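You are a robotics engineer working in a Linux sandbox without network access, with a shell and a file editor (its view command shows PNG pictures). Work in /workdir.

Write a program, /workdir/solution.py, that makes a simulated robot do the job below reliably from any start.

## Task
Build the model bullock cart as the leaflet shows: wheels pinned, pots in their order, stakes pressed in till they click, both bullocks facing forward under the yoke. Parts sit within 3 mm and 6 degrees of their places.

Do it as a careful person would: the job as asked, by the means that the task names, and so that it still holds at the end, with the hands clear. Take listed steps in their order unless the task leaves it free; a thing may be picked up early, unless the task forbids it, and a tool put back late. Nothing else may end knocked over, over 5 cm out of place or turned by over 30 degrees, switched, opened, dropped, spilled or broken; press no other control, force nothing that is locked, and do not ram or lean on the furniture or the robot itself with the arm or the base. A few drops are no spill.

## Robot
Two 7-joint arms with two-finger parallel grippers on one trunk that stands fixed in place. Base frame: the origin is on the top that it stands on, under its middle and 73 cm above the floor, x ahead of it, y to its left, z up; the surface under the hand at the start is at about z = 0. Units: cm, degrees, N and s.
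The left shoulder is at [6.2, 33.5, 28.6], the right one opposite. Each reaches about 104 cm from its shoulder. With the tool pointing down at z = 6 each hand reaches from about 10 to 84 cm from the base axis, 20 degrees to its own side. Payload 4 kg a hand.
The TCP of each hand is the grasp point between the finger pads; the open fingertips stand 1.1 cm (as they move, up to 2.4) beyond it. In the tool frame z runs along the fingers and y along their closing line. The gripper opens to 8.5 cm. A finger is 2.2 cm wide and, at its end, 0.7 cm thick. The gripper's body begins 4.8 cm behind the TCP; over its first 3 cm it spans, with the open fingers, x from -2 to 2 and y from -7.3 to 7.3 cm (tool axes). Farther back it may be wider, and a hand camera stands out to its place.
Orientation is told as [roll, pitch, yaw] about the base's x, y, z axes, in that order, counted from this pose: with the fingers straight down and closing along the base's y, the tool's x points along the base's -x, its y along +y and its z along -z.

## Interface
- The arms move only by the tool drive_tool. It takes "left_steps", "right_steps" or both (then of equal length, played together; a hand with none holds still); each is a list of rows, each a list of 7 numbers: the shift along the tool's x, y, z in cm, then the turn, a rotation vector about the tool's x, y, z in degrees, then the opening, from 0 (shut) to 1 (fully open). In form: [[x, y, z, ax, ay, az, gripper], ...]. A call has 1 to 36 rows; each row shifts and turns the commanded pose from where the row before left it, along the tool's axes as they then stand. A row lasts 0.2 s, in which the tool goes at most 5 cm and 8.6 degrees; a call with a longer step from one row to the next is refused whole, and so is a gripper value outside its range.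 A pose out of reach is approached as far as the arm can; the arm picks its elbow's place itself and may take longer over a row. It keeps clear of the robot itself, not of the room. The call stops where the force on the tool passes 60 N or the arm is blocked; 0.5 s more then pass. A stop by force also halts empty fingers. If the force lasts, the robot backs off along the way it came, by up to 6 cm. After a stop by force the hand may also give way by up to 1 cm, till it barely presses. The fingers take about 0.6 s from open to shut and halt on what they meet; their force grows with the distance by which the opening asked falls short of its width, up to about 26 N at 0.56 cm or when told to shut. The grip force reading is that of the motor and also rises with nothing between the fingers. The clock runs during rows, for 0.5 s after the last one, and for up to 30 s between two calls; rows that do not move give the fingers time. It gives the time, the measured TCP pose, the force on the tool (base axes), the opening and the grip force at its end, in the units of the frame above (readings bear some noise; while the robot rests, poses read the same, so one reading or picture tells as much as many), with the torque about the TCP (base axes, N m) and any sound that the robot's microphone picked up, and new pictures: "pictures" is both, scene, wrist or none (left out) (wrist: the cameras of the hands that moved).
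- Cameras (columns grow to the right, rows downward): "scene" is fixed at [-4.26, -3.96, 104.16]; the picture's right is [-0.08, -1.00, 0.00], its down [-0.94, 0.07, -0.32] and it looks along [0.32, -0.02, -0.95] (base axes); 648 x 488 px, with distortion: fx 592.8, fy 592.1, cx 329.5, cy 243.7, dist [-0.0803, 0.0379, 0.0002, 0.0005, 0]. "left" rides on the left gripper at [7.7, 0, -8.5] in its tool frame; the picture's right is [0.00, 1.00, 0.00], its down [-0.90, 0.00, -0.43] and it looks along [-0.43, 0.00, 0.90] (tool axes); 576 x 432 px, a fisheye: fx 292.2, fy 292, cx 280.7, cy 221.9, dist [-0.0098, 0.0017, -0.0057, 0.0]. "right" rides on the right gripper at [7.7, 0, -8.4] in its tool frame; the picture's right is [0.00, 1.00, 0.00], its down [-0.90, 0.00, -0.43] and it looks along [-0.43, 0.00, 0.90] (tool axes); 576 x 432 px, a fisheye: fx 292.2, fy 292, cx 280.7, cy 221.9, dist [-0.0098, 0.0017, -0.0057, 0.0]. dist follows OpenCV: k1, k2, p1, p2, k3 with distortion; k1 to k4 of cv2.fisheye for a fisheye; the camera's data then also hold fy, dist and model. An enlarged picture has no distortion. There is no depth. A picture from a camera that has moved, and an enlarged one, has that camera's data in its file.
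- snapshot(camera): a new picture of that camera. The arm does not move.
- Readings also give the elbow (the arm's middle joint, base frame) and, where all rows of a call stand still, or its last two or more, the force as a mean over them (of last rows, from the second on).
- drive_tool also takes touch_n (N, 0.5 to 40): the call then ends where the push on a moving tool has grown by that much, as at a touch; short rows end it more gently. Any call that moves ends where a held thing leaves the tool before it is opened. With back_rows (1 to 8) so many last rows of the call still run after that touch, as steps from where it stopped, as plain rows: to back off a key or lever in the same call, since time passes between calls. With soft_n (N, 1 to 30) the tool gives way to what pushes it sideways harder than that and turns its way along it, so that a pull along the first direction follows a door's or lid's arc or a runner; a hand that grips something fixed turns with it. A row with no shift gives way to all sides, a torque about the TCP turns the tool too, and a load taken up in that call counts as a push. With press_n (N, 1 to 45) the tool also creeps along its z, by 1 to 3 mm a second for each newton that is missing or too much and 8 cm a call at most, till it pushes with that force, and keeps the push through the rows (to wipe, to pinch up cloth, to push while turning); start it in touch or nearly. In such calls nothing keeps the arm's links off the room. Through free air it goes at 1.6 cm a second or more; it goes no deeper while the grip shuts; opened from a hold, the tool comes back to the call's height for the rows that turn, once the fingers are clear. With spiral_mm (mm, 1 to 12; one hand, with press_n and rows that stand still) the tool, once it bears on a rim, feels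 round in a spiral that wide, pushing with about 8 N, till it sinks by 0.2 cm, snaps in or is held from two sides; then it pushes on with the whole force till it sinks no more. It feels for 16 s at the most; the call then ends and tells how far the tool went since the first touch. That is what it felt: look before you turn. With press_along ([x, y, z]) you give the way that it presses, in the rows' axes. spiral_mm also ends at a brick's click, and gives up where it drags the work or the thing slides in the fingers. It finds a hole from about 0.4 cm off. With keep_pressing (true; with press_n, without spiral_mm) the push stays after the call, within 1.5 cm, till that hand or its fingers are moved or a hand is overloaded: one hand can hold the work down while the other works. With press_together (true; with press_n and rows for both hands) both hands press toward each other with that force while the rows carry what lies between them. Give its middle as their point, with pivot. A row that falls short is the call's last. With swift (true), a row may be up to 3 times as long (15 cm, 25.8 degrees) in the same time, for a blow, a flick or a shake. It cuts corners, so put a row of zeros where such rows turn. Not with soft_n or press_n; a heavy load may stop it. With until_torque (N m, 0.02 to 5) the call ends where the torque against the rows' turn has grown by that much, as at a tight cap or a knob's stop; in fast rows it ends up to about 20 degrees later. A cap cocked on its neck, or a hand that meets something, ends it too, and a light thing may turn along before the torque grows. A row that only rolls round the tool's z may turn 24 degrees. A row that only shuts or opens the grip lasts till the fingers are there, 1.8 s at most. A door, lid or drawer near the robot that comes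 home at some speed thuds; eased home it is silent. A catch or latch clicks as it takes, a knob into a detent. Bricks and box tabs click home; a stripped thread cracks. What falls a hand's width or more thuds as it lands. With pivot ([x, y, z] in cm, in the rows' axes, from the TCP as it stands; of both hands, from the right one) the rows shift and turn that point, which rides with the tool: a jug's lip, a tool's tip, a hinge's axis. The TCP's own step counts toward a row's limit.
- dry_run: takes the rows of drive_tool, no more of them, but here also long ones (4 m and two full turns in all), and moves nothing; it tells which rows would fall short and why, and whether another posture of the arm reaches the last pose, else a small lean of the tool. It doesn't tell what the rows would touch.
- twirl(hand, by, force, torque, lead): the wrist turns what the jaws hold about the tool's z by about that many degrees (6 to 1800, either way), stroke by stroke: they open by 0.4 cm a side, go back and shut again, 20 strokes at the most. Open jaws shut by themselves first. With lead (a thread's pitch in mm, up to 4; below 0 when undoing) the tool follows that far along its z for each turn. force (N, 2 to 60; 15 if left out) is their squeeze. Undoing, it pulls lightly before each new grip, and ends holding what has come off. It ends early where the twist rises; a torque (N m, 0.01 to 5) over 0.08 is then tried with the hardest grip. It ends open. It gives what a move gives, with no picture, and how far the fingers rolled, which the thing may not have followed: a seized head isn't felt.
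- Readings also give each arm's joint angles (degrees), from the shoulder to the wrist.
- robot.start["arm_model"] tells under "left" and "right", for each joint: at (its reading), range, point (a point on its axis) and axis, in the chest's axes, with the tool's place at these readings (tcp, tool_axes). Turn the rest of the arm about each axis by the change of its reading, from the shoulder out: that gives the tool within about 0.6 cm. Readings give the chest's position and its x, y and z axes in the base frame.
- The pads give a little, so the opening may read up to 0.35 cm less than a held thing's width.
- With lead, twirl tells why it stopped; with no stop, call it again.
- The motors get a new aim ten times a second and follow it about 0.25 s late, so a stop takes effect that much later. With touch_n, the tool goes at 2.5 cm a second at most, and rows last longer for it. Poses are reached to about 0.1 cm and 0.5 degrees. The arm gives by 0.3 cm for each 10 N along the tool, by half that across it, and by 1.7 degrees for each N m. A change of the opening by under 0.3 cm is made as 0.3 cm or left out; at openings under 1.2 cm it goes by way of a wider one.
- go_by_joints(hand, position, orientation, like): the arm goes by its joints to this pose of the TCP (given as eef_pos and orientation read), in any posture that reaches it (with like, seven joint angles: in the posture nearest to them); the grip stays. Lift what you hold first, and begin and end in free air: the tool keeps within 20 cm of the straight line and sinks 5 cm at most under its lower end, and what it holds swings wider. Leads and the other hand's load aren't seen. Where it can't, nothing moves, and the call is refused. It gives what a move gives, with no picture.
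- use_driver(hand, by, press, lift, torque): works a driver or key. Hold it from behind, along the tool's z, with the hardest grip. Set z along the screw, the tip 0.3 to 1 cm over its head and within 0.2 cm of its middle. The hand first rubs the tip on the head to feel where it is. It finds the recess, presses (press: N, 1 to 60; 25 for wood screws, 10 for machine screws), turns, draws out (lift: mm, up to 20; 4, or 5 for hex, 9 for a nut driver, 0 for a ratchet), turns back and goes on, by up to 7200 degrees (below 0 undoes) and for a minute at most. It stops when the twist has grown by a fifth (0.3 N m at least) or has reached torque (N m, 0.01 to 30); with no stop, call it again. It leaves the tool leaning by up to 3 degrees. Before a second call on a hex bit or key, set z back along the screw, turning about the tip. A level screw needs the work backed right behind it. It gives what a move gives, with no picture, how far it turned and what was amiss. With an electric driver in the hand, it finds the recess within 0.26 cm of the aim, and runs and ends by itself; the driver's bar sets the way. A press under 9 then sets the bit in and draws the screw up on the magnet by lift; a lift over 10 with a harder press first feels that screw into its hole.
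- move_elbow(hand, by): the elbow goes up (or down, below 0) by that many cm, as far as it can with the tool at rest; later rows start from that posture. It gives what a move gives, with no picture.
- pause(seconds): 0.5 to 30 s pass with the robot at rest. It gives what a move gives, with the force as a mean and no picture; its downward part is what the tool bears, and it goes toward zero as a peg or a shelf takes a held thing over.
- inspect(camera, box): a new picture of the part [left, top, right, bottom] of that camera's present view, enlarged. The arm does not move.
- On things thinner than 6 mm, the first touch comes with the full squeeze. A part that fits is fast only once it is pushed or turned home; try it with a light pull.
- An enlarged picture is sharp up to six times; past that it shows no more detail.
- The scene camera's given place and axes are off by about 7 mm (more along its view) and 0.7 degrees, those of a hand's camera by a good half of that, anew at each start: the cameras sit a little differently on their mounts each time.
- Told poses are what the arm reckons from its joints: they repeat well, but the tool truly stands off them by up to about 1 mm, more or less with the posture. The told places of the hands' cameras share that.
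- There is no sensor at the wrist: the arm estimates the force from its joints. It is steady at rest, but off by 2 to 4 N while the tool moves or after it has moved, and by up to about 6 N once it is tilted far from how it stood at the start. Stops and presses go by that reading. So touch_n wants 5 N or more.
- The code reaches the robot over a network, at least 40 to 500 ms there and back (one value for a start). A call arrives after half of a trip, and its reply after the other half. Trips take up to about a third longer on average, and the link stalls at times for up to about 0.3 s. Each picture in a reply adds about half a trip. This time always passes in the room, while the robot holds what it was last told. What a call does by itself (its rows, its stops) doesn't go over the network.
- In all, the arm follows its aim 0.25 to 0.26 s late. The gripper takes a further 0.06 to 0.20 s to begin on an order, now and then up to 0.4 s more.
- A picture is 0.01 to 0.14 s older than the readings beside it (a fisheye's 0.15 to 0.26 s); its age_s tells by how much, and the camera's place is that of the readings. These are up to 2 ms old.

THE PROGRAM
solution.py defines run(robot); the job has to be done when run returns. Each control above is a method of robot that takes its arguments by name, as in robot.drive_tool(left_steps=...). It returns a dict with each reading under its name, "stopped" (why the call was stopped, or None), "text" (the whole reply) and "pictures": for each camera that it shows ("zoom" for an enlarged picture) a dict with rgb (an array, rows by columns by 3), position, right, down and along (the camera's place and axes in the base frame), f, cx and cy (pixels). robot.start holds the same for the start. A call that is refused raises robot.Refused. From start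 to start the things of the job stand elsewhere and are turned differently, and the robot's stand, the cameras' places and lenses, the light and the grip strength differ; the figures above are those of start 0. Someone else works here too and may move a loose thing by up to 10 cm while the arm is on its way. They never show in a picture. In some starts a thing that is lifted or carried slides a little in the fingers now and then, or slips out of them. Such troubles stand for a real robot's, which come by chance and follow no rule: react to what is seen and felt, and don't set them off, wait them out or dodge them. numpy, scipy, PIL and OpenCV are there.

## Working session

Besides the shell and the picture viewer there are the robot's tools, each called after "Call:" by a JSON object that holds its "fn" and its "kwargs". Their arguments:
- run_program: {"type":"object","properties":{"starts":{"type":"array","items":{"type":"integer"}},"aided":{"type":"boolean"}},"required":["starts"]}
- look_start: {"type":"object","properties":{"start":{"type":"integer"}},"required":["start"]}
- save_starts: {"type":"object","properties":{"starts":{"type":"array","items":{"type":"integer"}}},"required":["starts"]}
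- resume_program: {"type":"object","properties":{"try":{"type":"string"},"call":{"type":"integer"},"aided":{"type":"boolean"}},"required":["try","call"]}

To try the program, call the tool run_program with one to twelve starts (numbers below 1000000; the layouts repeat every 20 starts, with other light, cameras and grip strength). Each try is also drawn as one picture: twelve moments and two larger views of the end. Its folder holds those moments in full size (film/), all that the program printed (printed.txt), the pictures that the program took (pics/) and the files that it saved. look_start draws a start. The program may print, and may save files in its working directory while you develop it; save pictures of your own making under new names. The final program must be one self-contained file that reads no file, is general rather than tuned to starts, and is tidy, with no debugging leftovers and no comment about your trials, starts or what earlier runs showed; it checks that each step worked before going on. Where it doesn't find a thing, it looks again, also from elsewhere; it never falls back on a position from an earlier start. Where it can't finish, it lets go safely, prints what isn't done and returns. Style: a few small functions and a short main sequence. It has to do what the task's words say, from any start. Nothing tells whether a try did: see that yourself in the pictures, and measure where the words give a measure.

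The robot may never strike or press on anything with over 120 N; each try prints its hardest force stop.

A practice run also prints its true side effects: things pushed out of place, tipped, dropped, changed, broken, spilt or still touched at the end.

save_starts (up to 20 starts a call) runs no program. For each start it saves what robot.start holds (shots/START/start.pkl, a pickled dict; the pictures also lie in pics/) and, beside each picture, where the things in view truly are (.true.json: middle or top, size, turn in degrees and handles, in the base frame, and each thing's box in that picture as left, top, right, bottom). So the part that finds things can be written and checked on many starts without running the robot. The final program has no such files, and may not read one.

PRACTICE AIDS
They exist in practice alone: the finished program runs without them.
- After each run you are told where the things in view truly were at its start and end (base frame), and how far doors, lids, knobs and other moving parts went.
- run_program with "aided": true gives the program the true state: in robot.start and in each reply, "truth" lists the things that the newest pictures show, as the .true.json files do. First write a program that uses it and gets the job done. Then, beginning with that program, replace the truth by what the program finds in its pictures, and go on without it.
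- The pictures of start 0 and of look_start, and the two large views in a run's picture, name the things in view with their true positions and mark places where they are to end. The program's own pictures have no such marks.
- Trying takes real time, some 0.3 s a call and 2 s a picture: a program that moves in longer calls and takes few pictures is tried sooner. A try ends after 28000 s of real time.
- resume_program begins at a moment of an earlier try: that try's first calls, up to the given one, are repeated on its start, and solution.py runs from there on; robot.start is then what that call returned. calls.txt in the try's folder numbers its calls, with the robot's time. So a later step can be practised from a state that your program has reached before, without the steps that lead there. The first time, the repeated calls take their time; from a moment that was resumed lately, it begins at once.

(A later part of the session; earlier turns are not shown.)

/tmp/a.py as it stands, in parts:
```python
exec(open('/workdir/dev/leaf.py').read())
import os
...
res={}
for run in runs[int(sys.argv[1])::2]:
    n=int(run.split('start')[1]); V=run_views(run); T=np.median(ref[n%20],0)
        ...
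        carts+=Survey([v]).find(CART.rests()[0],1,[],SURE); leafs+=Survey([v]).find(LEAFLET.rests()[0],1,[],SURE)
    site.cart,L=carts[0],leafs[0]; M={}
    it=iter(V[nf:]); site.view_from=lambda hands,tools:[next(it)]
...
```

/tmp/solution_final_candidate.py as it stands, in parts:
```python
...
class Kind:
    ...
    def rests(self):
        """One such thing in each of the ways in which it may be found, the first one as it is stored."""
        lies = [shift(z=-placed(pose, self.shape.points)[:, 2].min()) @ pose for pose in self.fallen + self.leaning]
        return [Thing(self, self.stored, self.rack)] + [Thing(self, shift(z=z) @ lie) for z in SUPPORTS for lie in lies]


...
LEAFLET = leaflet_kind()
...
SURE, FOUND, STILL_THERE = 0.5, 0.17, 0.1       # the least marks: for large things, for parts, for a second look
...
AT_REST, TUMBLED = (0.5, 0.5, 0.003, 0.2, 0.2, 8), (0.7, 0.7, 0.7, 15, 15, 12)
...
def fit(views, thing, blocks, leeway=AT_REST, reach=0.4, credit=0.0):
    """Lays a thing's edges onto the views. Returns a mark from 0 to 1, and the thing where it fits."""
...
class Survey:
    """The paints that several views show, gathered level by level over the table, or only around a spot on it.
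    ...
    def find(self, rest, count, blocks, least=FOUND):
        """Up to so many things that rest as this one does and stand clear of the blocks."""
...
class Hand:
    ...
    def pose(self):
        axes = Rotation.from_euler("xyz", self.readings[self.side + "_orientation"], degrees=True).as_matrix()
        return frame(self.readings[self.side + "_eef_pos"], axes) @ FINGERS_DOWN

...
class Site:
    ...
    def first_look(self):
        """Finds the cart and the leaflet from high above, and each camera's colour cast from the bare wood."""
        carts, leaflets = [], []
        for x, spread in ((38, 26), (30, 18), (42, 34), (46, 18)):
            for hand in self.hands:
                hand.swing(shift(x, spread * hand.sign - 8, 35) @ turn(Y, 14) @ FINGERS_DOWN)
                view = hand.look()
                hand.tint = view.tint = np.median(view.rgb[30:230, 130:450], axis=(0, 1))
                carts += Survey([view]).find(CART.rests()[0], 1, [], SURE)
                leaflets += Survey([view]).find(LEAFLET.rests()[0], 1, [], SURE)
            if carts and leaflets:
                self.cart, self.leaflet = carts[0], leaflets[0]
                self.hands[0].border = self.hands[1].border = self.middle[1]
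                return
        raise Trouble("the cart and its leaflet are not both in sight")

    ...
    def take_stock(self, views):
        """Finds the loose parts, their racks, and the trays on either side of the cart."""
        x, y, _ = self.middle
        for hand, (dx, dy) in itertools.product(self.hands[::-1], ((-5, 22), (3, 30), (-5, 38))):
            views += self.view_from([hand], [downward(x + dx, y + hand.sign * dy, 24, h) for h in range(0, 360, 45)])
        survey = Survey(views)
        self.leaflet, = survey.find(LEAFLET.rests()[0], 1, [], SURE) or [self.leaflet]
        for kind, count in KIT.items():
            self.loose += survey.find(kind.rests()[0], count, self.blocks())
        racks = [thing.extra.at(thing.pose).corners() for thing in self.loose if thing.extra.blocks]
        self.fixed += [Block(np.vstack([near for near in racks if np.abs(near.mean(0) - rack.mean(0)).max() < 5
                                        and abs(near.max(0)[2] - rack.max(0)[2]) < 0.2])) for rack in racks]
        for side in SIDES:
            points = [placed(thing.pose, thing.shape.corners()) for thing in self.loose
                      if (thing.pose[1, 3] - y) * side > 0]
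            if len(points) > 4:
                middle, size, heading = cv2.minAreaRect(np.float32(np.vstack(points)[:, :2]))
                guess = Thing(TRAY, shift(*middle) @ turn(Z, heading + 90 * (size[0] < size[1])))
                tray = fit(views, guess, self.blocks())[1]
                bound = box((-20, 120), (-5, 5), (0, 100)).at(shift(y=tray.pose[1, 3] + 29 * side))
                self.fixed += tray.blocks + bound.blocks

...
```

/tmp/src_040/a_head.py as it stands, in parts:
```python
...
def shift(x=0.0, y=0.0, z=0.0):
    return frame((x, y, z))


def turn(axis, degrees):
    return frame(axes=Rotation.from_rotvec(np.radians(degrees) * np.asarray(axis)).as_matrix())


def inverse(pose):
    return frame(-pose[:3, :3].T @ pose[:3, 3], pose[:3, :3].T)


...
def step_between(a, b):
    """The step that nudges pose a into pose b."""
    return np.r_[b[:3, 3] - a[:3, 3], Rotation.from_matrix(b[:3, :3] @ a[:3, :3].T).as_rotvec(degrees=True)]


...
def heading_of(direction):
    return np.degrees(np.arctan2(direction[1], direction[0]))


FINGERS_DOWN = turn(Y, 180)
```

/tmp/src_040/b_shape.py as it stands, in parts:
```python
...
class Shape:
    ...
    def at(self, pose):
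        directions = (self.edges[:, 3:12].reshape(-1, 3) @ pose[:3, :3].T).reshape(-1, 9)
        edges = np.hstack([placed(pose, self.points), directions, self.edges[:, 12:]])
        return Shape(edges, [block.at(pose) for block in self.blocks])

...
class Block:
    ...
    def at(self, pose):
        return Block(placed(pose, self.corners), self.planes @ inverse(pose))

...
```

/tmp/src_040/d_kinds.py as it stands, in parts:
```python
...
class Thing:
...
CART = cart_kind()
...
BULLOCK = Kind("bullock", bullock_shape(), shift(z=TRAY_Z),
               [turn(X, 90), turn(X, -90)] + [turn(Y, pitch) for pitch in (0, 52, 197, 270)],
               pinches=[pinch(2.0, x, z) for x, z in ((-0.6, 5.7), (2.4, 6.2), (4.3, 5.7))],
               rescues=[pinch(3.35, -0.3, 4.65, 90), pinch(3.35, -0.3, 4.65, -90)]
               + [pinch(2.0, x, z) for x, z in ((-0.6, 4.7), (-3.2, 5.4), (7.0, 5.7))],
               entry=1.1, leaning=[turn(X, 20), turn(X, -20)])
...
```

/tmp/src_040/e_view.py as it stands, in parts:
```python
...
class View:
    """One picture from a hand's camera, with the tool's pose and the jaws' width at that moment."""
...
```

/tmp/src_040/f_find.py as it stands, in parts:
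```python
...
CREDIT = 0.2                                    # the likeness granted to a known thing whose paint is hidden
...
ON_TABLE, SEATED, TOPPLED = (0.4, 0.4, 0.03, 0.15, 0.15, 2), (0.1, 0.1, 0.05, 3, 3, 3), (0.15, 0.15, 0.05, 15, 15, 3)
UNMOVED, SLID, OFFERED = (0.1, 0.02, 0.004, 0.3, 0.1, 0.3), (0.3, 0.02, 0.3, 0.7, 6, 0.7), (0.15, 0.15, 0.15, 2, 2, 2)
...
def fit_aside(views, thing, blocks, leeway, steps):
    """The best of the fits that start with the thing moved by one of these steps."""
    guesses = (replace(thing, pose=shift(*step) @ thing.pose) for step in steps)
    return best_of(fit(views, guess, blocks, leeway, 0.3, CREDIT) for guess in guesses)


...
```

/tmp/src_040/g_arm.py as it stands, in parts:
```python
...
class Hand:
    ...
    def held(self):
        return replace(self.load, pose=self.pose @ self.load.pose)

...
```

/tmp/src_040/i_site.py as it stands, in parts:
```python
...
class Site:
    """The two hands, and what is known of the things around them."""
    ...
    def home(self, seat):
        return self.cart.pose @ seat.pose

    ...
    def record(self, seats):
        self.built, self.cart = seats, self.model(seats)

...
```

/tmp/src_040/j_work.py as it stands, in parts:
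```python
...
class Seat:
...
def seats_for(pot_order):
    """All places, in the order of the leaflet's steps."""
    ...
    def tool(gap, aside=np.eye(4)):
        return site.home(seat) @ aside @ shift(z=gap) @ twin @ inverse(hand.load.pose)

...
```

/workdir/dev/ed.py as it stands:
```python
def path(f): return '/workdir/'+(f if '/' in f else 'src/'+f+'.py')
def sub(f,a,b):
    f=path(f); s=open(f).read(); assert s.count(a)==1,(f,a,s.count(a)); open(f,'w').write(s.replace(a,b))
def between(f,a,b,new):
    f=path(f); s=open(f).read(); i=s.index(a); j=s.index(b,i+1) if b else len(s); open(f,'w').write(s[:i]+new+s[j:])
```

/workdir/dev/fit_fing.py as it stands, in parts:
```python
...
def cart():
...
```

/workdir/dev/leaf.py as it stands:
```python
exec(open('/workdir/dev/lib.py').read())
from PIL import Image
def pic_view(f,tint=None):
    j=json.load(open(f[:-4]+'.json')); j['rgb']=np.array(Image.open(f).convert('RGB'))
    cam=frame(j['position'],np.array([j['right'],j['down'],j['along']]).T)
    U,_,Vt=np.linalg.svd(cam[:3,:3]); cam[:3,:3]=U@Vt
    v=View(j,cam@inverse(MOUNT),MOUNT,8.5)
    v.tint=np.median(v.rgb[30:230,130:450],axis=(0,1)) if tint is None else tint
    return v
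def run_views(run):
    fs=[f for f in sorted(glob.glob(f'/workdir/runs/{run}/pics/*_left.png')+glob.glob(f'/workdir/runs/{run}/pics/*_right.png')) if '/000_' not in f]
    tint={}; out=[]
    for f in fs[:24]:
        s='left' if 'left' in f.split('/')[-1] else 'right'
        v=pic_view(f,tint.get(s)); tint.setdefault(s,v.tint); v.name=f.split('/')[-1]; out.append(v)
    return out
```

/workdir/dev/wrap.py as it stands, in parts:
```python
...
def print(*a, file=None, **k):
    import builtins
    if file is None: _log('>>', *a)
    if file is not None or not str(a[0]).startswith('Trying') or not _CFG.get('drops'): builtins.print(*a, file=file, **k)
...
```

```bash
cd /workdir; python3 - <<'E'
s=open('dev/leaf.py').read()
s=s.replace("v=pic_view(f,tint.get(s)); tint.setdefault(s,v.tint);","v=pic_view(f); tint[s]=v.tint=v.tint if v.tool[2,3]>34 and len(out)<8 else tint[s];")
open('dev/leaf.py','w').write(s)
s=open('/tmp/a.py').read()
s=s.replace("runs[int(sys.argv[1])::2]","runs[int(sys.argv[1])::4]").replace("site.cart,L=carts[0],leafs[0]","print(nf,len(carts),len(leafs),end=' ')\n    if not leafs or not carts: print(run); continue\n    site.cart,L=carts[0],leafs[0]")
open('/tmp/a.py','w').write(s)
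E
python3 /tmp/a.py 1 > /tmp/o0 2>&1 & python3 /tmp/a.py 3 > /tmp/o1 2>&1; wait; cat /tmp/o0 /tmp/o1
```

```text
2 2 0 036_start101
2 2 2 036_start105 [-0.39 -0.03 -0.2 ] | local 0.55 [0.04 0.01 0.32] | +first 0.61 [ 0.04 -0.    0.26] | global [array([0.05, 0.01, 0.33])]
2 2 1 036_start109 [-0.03  0.22  0.25] | local 0.73 [0.13 0.03 0.13] | +first 0.68 [0.13 0.   0.06] | global []
2 2 2 037_start113 [-0.15 -0.21 -0.55] | local 0.93 [-0.    0.07 -0.07] | +first 0.95 [-0.    0.06 -0.07] | global [array([-0.  ,  0.07, -0.04])]
2 2 2 037_start117 [ 0.21  0.21 -0.15] | local 0.74 [ 0.05 -0.22  0.2 ] | +first 0.72 [ 0.05 -0.32  0.27] | global [array([ 0.05, -0.21,  0.21])]
2 2 1 041_start131 [ 0.11 -0.24 -0.09] | local 0.90 [ 0.06 -0.05  0.12] | +first 0.73 [ 0.05 -0.06  0.11] | global [array([ 0.06, -0.05,  0.1 ])]
2 2 1 041_start135 [-0.34 -0.16  0.44] | local 0.79 [ 0.1  -0.01  0.11] | +first 0.86 [ 0.11 -0.03  0.17] | global [array([ 0.1 , -0.01,  0.11])]
2 2 2 041_start139 [0.1  0.92 0.16] | local 0.85 [-0.02  0.15  0.02] | +first 0.88 [-0.03  0.17 -0.  ] | global [array([-0.02,  0.14, -0.02])]
2 2 1 036_start103 [-0.55 -0.14 -0.57] | local 0.95 [ 0.04 -0.06 -0.01] | +first 0.95 [ 0.04 -0.08  0.05] | global [array([ 0.04, -0.06,  0.05])]
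2 2 2 036_start107 [-0.7   0.02  0.37] | local 0.46 [ 0.18 -0.05  0.34] | +first 0.41 [ 0.2  -0.1   0.31] | global [array([ 14.3 ,  10.74, 179.4 ])]
2 2 2 037_start111 [ 0.05  0.14 -0.55] | local 0.82 [-0.04  0.18 -0.02] | +first 0.81 [-0.04  0.16 -0.06] | global [array([-0.04,  0.17, -0.01])]
2 2 1 037_start115 [-0.13  0.19 -0.29] | local 0.66 [ 0.07 -0.01  0.19] | +first 0.72 [0.07 0.03 0.16] | global [array([ 0.07, -0.01,  0.19])]
2 2 2 037_start119 [-0.71  0.09  0.02] | local 0.59 [-0.15  0.   -0.34] | +first 0.66 [-0.18 -0.04 -0.02] | global [array([-0.14, -0.02, -0.37])]
2 2 2 041_start133 [ 0.03  0.81 -0.05] | local 0.76 [-0.16  0.16  0.15] | +first 0.84 [-0.17  0.19  0.12] | global [array([-0.16,  0.15,  0.11])]
2 2 1 041_start137 [-0.37 -1.01  0.39] | local 0.66 [-0.08 -0.16  0.13] | +first 0.76 [-0.07 -0.17  0.17] | global []
```

```bash
cd /workdir; python3 - <<'E'
exec(open('dev/ed.py').read())
sub('i_site',"""        survey = Survey(views)
        self.leaflet, = survey.find(LEAFLET.rests()[0], 1, [], SURE) or [self.leaflet]
""","""        self.leaflet, survey = fit(views, self.leaflet, [], AT_REST, 0.8)[1], Survey(views)
""")
sub('i_site',"""                leaflets += Survey([view]).find(LEAFLET.rests()[0], 1, [], SURE)
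            if carts and leaflets:
                self.cart, self.leaflet = carts[0], leaflets[0]
""","""                leaflets += Survey([view]).find(LEAFLET.rests()[0], 1, [], SURE)
            readable = [leaflet for leaflet in leaflets if leaflet.pose[0, 0] > 0]
            if carts and readable:
                self.cart, self.leaflet = carts[0], readable[0]
""")
E
./build.sh; cat build.sh; diff solution.py /tmp/solution_final_candidate.py; cat runs/041_start133/printed.txt; grep -c . runs/041_start133/calls.txt; ls runs/041_start133/pics | wc -l
```

```text
1780 solution.py
#!/bin/bash
cd /workdir; cat src/[a-z]_*.py "$@" > solution.py; python3 -m py_compile solution.py && wc -l solution.py
1261,1263c1261,1262
<             readable = [leaflet for leaflet in leaflets if leaflet.pose[0, 0] > 0]
<             if carts and readable:
<                 self.cart, self.leaflet = carts[0], readable[0]
---
>             if carts and leaflets:
>                 self.cart, self.leaflet = carts[0], leaflets[0]
1298c1297,1298
<         self.leaflet, survey = fit(views, self.leaflet, [], AT_REST, 0.8)[1], Survey(views)
---
>         survey = Survey(views)
>         self.leaflet, = survey.find(LEAFLET.rests()[0], 1, [], SURE) or [self.leaflet]
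Trying again: the bullock does not go in.
837
542
```

View /workdir/runs/041_start133/film.png

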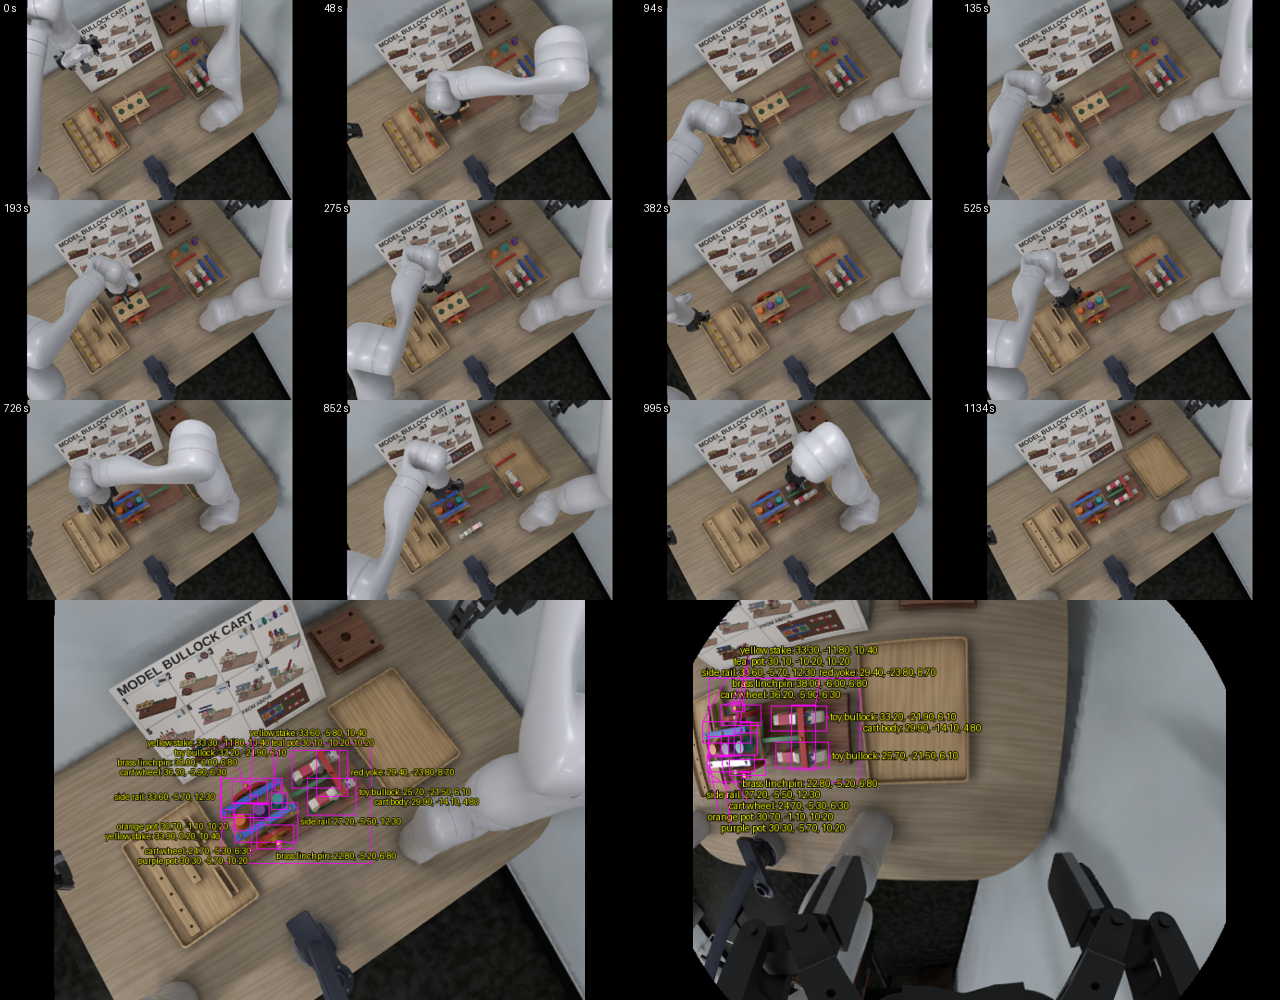

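```bash
cd /workdir; awk '$2>740 && $2<850' runs/041_start133/calls.txt | awk '{printf "%s:%s:%s ",$1,$2,substr($4,1,4)}'; echo; python3 - <<'E'
import glob,json
fs=sorted(glob.glob('/workdir/runs/041_start133/pics/*.json'),key=lambda f:int(f.split('/')[-1].split('_')[0]))
print(len(fs))
for f in fs[185:245]:
    j=json.load(open(f)); print(f.split('/')[-1][:-5],j['position'],end=' | ')
E
```

```text
558:744.0:driv 559:744.8:driv 560:745.0:insp 561:746.6:driv 562:750.8:driv 563:751.7:driv 564:751.8:snap 565:752.9:driv 566:754.4:driv 567:754.5:snap 568:756.0:driv 569:757.1:driv 570:759.1:driv 571:760.0:driv 572:765.7:driv 573:765.8:insp 574:767.1:driv 575:770.0:driv 576:770.1:insp 577:770.5:snap 578:772.8:driv 579:772.9:insp 580:773.3:snap 581:774.3:driv 582:776.5:driv 583:778.0:driv 584:778.1:snap 585:779.3:driv 586:779.5:insp 587:779.9:snap 588:780.9:driv 589:782.5:driv 590:783.4:driv 591:783.5:insp 592:784.0:snap 593:785.0:driv 594:786.6:driv 595:787.5:driv 596:787.7:insp 597:788.1:snap 598:789.1:driv 599:790.7:driv 600:791.7:driv 601:791.8:insp 602:792.2:snap 603:793.2:driv 604:794.8:driv 605:795.7:driv 606:795.8:insp 607:796.3:snap 608:797.3:driv 609:798.9:driv 610:799.8:driv 611:799.9:insp 612:800.4:snap 613:801.5:driv 614:803.2:driv 615:804.1:driv 616:804.2:insp 617:804.7:snap 618:805.8:driv 619:807.4:driv 620:808.2:driv 621:808.4:insp 622:808.8:snap 623:809.8:driv 624:811.5:driv 625:812.5:driv 626:813.5:driv 627:821.3:driv 628:823.2:driv 629:824.0:driv 630:825.9:driv 631:827.0:driv 632:828.4:driv 633:829.4:driv 634:830.9:move 635:836.4:driv 636:837.7:driv 637:844.8:driv 638:845.7:driv 639:845.8:snap 640:846.9:driv 
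271
613_left [32.18, 12.51, 28.81] | 620_zoom [32.27, 12.5, 28.84] | 623_zoom [26.48, -9.06, 26.94] | 624_left [26.5, -9.04, 26.97] | 626_zoom [26.44, -9.25, 16.91] | 627_left [26.43, -9.25, 16.9] | 631_left [26.5, -8.96, 15.54] | 633_zoom [26.4, -9.13, 16.51] | 634_left [26.4, -9.13, 16.49] | 638_zoom [26.56, -8.44, 16.91] | 639_left [26.56, -8.44, 16.9] | 643_zoom [26.55, -8.41, 16.92] | 644_left [26.55, -8.41, 16.92] | 648_zoom [26.59, -8.45, 16.84] | 649_left [26.6, -8.46, 16.86] | 653_zoom [26.55, -8.44, 16.84] | 654_left [26.55, -8.45, 16.82] | 658_zoom [26.47, -8.49, 16.83] | 659_left [26.46, -8.48, 16.81] | 663_zoom [26.5, -8.44, 16.96] | 664_left [26.5, -8.43, 16.94] | 669_zoom [26.48, -8.4, 16.86] | 670_left [26.47, -8.4, 16.85] | 687_left [21.12, -10.9, 32.96] | 692_left [39.7, -10.93, 32.95] | 696_left [39.71, -0.33, 32.82] | 701_left [20.29, -25.93, 32.99] | 705_left [30.39, -22.06, 35.01] | 709_left [38.89, -15.12, 32.95] | 714_left [7.74, -15.9, 26.55] | 719_left [17.0, -21.23, 26.49] | 723_left [26.24, -5.33, 26.49] | 727_left [16.93, -17.75, 20.67] | 730_left [17.0, -17.8, 15.68] | 734_zoom [17.06, -17.82, 19.91] | 737_zoom [26.34, -11.6, 20.79] | 738_left [26.35, -11.61, 20.86] | 740_zoom [26.2, -11.54, 18.93] | 741_left [26.21, -11.54, 18.94] | 746_left [26.14, -11.67, 17.69] | 748_zoom [26.18, -11.59, 18.92] | 749_left [26.2, -11.59, 18.91] | 753_left [26.29, -11.53, 17.55] | 754_left [26.29, -11.53, 17.55] | 757_left [26.3, -11.53, 17.54] | 758_zoom [26.3, -11.53, 17.54] | 766_right [32.61, -36.78, 18.96] | 769_right [32.54, -36.8, 14.1] | 772_zoom [32.49, -36.79, 18.09] | 775_zoom [32.82, -29.34, 23.41] | 776_right [32.84, -29.36, 23.42] | 778_zoom [32.73, -29.39, 16.54] | 779_right [32.75, -29.38, 16.55] | 782_right [32.91, -29.3, 15.06] | 786_right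 [32.9, -29.3, 15.06] | 787_zoom [32.9, -29.3, 15.06] | 792_right [37.27, -48.84, 17.1] | 795_right [37.28, -48.93, 12.05] | 798_zoom [37.36, -48.9, 16.08] | 802_zoom [37.07, -24.03, 25.61] | 
```

```bash
cd /workdir; python3 - <<'E'
import cv2,numpy as np
ims=[]
for n in ['620_zoom','623_zoom','626_zoom','631_left','633_zoom','638_zoom','658_zoom','670_left','748_zoom']:
    im=cv2.imread(f'runs/041_start133/pics/{n}.png')
    if 'left' in n: im=im[20:420,80:480]
    im=cv2.resize(im,(400,400)); cv2.putText(im,n,(5,20),0,0.7,(0,255,255),2); ims.append(im)
cv2.imwrite('v/pic.png',np.vstack([np.hstack(ims[k:k+3]) for k in (0,3,6)]))
E
```

```text
(no output)
```

View /workdir/v/pic.png

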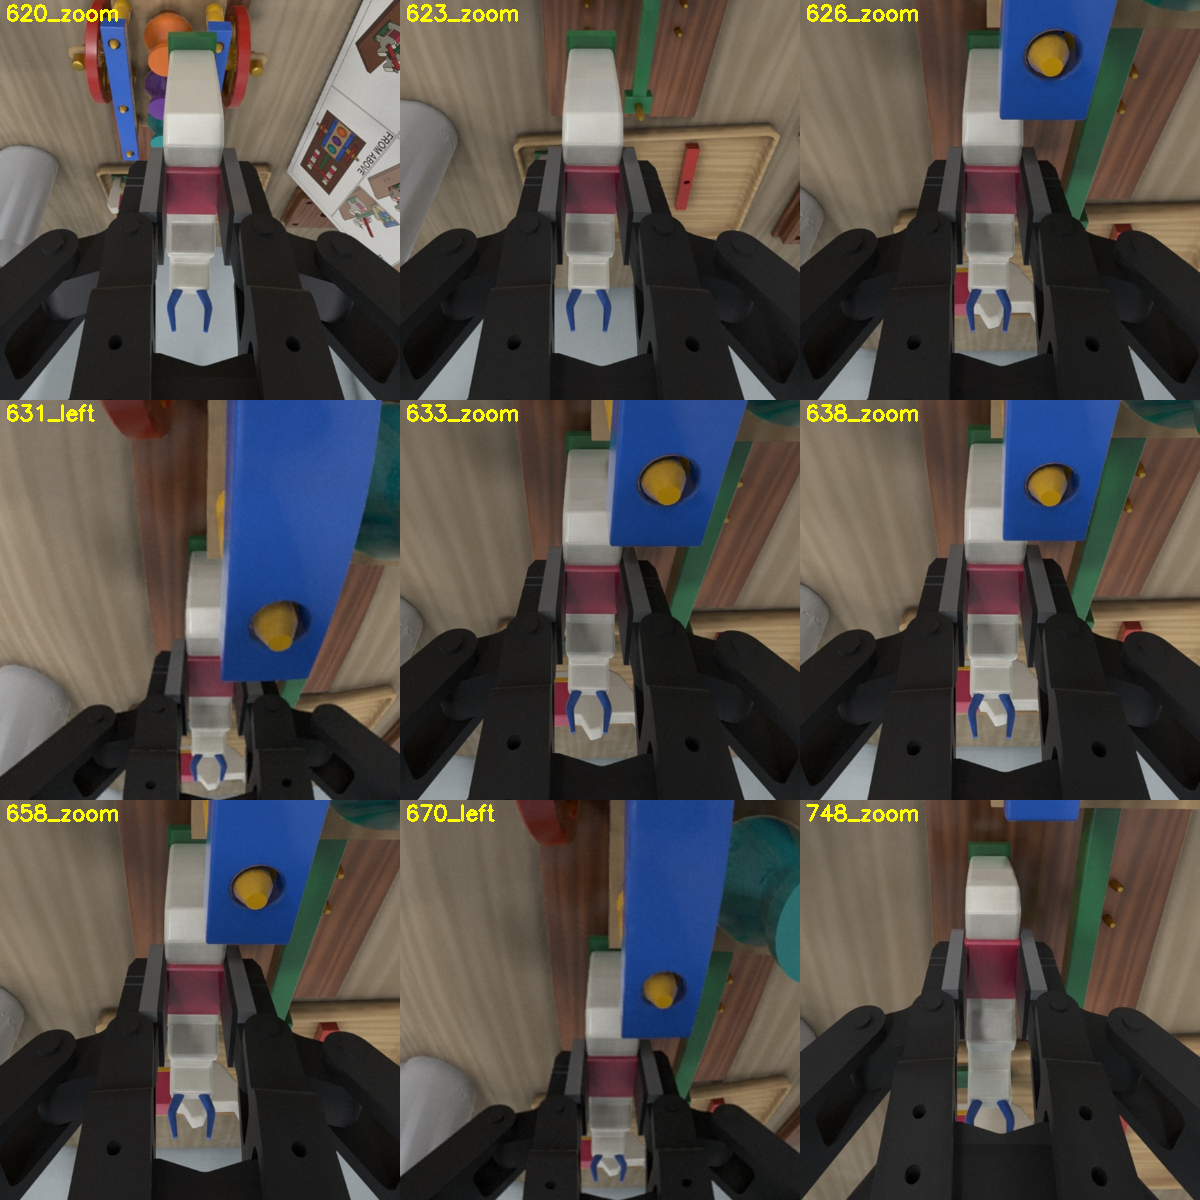

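```bash
cd /workdir; cat > /tmp/b.py <<'E'
exec(open('/workdir/dev/leaf.py').read())
R=pickle.load(open('/tmp/leaf3.pkl','rb')); d=R['041_start133']; M=d['M']['left']
V=run_views('041_start133'); tint=V[0].tint
def pv(n,w=2.0):
    v=pic_view(f'/workdir/runs/041_start133/pics/{n}.png',tint); return View(v.picture,v.tool,M,w,tint)
site=Site.__new__(Site); site.fixed=[]; site.loose=[]; site.leaflet=None
site.cart=Thing(CART,shift(29.9,-14.1,0)@turn(Z,-93)@shift(-8.5))
seats=seats_for(('orange','purple','teal')); site.record(seats[:15])
far=[pv(n,8.5) for n in ('687_left','692_left','696_left','701_left','705_left','709_left')]
for r in (0.8,0.3): m,site.cart=fit(far,site.cart,[],ON_TABLE,r); print(m,site.cart.pose[:3,3],heading_of(site.cart.pose[:3,0]))
C=site.cart
seat=[s for s in seats[15:17] if site.home(s)[0,3]<29][0]; home=site.home(seat); print('home',home[:3,3])
for n in ('620_zoom','623_zoom','626_zoom','633_zoom','638_zoom','643_zoom','658_zoom','669_zoom'):
    v=pv(n); print(n,'tool in seat',(inverse(home)@v.tool)[:3,3], Rotation.from_matrix((inverse(home)@v.tool@FINGERS_DOWN)[:3,:3]).as_rotvec(degrees=True))
v=pv('626_zoom'); load=Thing(BULLOCK,inverse(v.tool)@home@shift(z=1.6))
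for n in ('620_zoom','623_zoom','626_zoom','633_zoom','638_zoom','643_zoom'):
    v=pv(n); views=[View(v.picture,np.eye(4),M,v.width,tint)]
    blocks=[b.at(inverse(v.tool)) for b in C.blocks]; down=-v.tool[2,:3]*[1,0,1]
    if n=='620_zoom': load=fit(views,load,blocks,(0.3,0.1,0.3,1,3,1),0.4)[1]; print('load',load.pose[:3,3])
    firm=fit(views,load,blocks,UNMOVED,0.15,CREDIT); slid=fit_aside(views,load,blocks,SLID,[0*down,0.3*down,0.6*down,0.4*X,-0.4*X])
    print(n,'firm %.2f'%firm[0],step_between(load.pose,firm[1].pose),'slid %.2f'%slid[0],step_between(load.pose,slid[1].pose))
site.cart=C
for n in ('624_left','627_left','631_left','634_left','639_left','644_left','649_left'):
    v=pv(n); held=Thing(BULLOCK,v.tool@load.pose)
    m,c=fit([v],site.cart,held.blocks,ON_TABLE,0.3); print(n,'%.2f'%m,step_between(C.pose,c.pose))
    if m>0.23: site.cart=c
E
python3 /tmp/b.py
```

```text
0.5292798463233749 [30.36 -5.58 -0.05] -93.13946799688692
0.529176215433336 [30.36 -5.58 -0.05] -93.13306558249762
home [ 25.8  -19.46   1.45]
620_zoom tool in seat [-21.92   5.11  22.58] [  0.46 -22.84   2.6 ]
623_zoom tool in seat [-1.03  0.06 18.99] [ -0.12 -13.03   0.18]
626_zoom tool in seat [-0.83  0.06  8.96] [ -0.12 -13.05   0.2 ]
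633_zoom tool in seat [-1.    0.02  8.48] [  0.02 -12.58   0.14]
638_zoom tool in seat [-1.51 -0.    9.16] [ -0.48 -14.25  -0.39]
643_zoom tool in seat [-1.54  0.04  9.17] [  0.09 -14.26  -0.48]
658_zoom tool in seat [-1.46  0.04  9.07] [ -0.03 -14.21   0.07]
669_zoom tool in seat [-1.57  0.03  9.07] [ -0.05 -14.04  -0.02]
load [ 0.92 -0.01  7.21]
620_zoom firm 0.27 [-0.    0.   -0.   -0.02 -0.   -0.01] slid 0.27 [-0.    0.   -0.   -0.03 -0.05 -0.01]
623_zoom firm 0.23 [ 0.01 -0.   -0.   -0.02 -0.   -0.09] slid 0.26 [-0.2   0.01  0.21  0.2   1.73  0.29]
626_zoom firm 0.20 [ 0.01  0.   -0.    0.07 -0.    0.02] slid 0.25 [-0.2   0.01  0.24  0.03  1.87  0.31]
633_zoom firm 0.24 [-0.01  0.01  0.    0.13 -0.01  0.16] slid 0.27 [-0.34  0.    0.22  0.15 -1.65  0.12]
638_zoom firm 0.27 [-0.01  0.01  0.    0.13 -0.01  0.18] slid 0.31 [-0.29  0.    0.28  0.04  0.4   0.22]
643_zoom firm 0.26 [-0.01  0.01  0.    0.13 -0.01  0.19] slid 0.26 [-0.06  0.01  0.03  0.21 -0.46  0.27]
624_left 0.62 [ 0.05 -0.07 -0.    0.13 -0.01  0.  ]
627_left 0.67 [ 0.04 -0.1  -0.01  0.13 -0.    0.03]
631_left 0.57 [ 0.05 -0.06 -0.01  0.09 -0.09  0.02]
634_left 0.60 [ 0.06 -0.07 -0.03  0.09 -0.08 -0.11]
639_left 0.66 [ 0.06 -0.04 -0.03  0.08 -0.12 -0.01]
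644_left 0.67 [ 0.05 -0.05 -0.03  0.05 -0.15 -0.08]
649_left 0.63 [ 0.04 -0.07 -0.02  0.03 -0.12 -0.02]
```

Call:
{"fn": "run_program", "kwargs": {"starts": [131]}}

```text
start 131: the program ran to its end; ended at 1080 s after 711 calls; force stops 0; side effects: none; picture: runs/042_start131/film.png
truly, at the start (base frame, cm): cart body middle [38.2, 4.6, 4.8], turned -84.0 degrees; cart wheel middle [28.6, 30.9, 5.1], turned 2.0 degrees; brass linchpin middle [33.1, 36.6, 2.2], turned 2.0 degrees; side rail middle [30.9, -33.4, 1.1], turned -1.0 degrees; toy bullock middle [29.5, -24.6, 5.1], turned -1.0 degrees; cart wheel middle [42.6, 31.4, 5.1], turned 2.0 degrees; brass linchpin middle [37.5, 36.8, 2.2], turned 2.0 degrees; side rail middle [30.9, -29.2, 1.1], turned -1.0 degrees; toy bullock middle [29.6, -19.4, 5.1], turned -1.0 degrees; orange pot middle [46.5, -20.4, 3.1], turned -1.0 degrees; purple pot middle [46.4, -32.8, 3.1], turned -1.0 degrees; teal pot middle [46.5, -26.6, 3.1], turned -1.0 degrees; red yoke middle [41.6, -24.0, 1.1], turned -1.0 degrees; yellow stake middle [24.1, 42.9, 3.5], turned 2.0 degrees; yellow stake middle [28.5, 43.1, 3.5], turned 2.0 degrees; yellow stake middle [32.9, 43.3, 3.5], turned 2.0 degrees
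truly, at the end (base frame, cm): cart body middle [38.2, 4.6, 4.8], turned -84.0 degrees; cart wheel middle [43.0, 13.7, 6.3], turned -84.0 degrees; brass linchpin middle [29.8, 12.2, 6.8], turned 159.0 degrees; side rail middle [34.1, 12.6, 12.3], turned 96.0 degrees; toy bullock middle [42.8, -2.4, 6.1], turned -84.0 degrees; cart wheel middle [31.6, 12.4, 6.3], turned -84.0 degrees; brass linchpin middle [44.9, 13.9, 6.8], turned 9.0 degrees; side rail middle [40.5, 13.4, 12.3], turned 96.0 degrees; toy bullock middle [35.2, -3.2, 6.1], turned -84.0 degrees; orange pot middle [36.7, 17.7, 10.2], turned 66.0 degrees; purple pot middle [37.2, 13.0, 10.2], turned 66.0 degrees; teal pot middle [37.9, 8.4, 10.2], turned 51.0 degrees; red yoke middle [39.2, -5.1, 8.7], turned -84.0 degrees; yellow stake middle [41.1, 7.4, 10.4], turned -53.0 degrees; yellow stake middle [40.5, 13.4, 10.4], turned -67.0 degrees; yellow stake middle [39.8, 19.4, 10.4], turned 8.0 degrees
Trying again: the yoke is not where it was.
```

```bash
cd /workdir; cat dev/ends.py
```

```text
# ends.py: checks pasted end positions.  line: start | cart x y h | name x y z [h] ; ...
import sys,numpy as np
P={'w':[(0,s*5.7,6.3) for s in(-1,1)],'p':[(0,s*7.65,6.8) for s in(-1,1)],'r':[(0,s*3.2,12.3) for s in(-1,1)],'b':[(16.0,s*3.8,6.1) for s in(-1,1)],
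   'O':[(-4.6,0,10.2)],'P':[(0,0,10.2)],'T':[(4.6,0,10.2)],'y':[(18.3,0,8.7)],'s':[(x,s*3.2,10.4) for x in(-6,0,6) for s in(-1,1)]}
for line in sys.stdin:
    if not line.strip(): continue
    n,c,rest=line.split('|'); x,y,h=map(float,c.split()); items=[i.split() for i in rest.split(';')]
    best=None
    for dh in np.arange(-.5,.51,.1):   # the told heading is rounded to a degree
        a=np.radians(h+dh); R=np.array([[np.cos(a),np.sin(a)],[-np.sin(a),np.cos(a)]]); E=[]
        for k,*v in items:
            v=list(map(float,v)); q=np.r_[R@(np.array(v[:2])-[x,y])+[8.5,0],v[2]]; E.append((round(float(np.linalg.norm(np.array(P[k])-q,axis=1).min()),2),k))
        s=sum(e*e for e,_ in E)
        if best is None or s<best[0]: best=(s,E)
    print(n,len(items),'worst',sorted(best[1],reverse=True)[:3])
```

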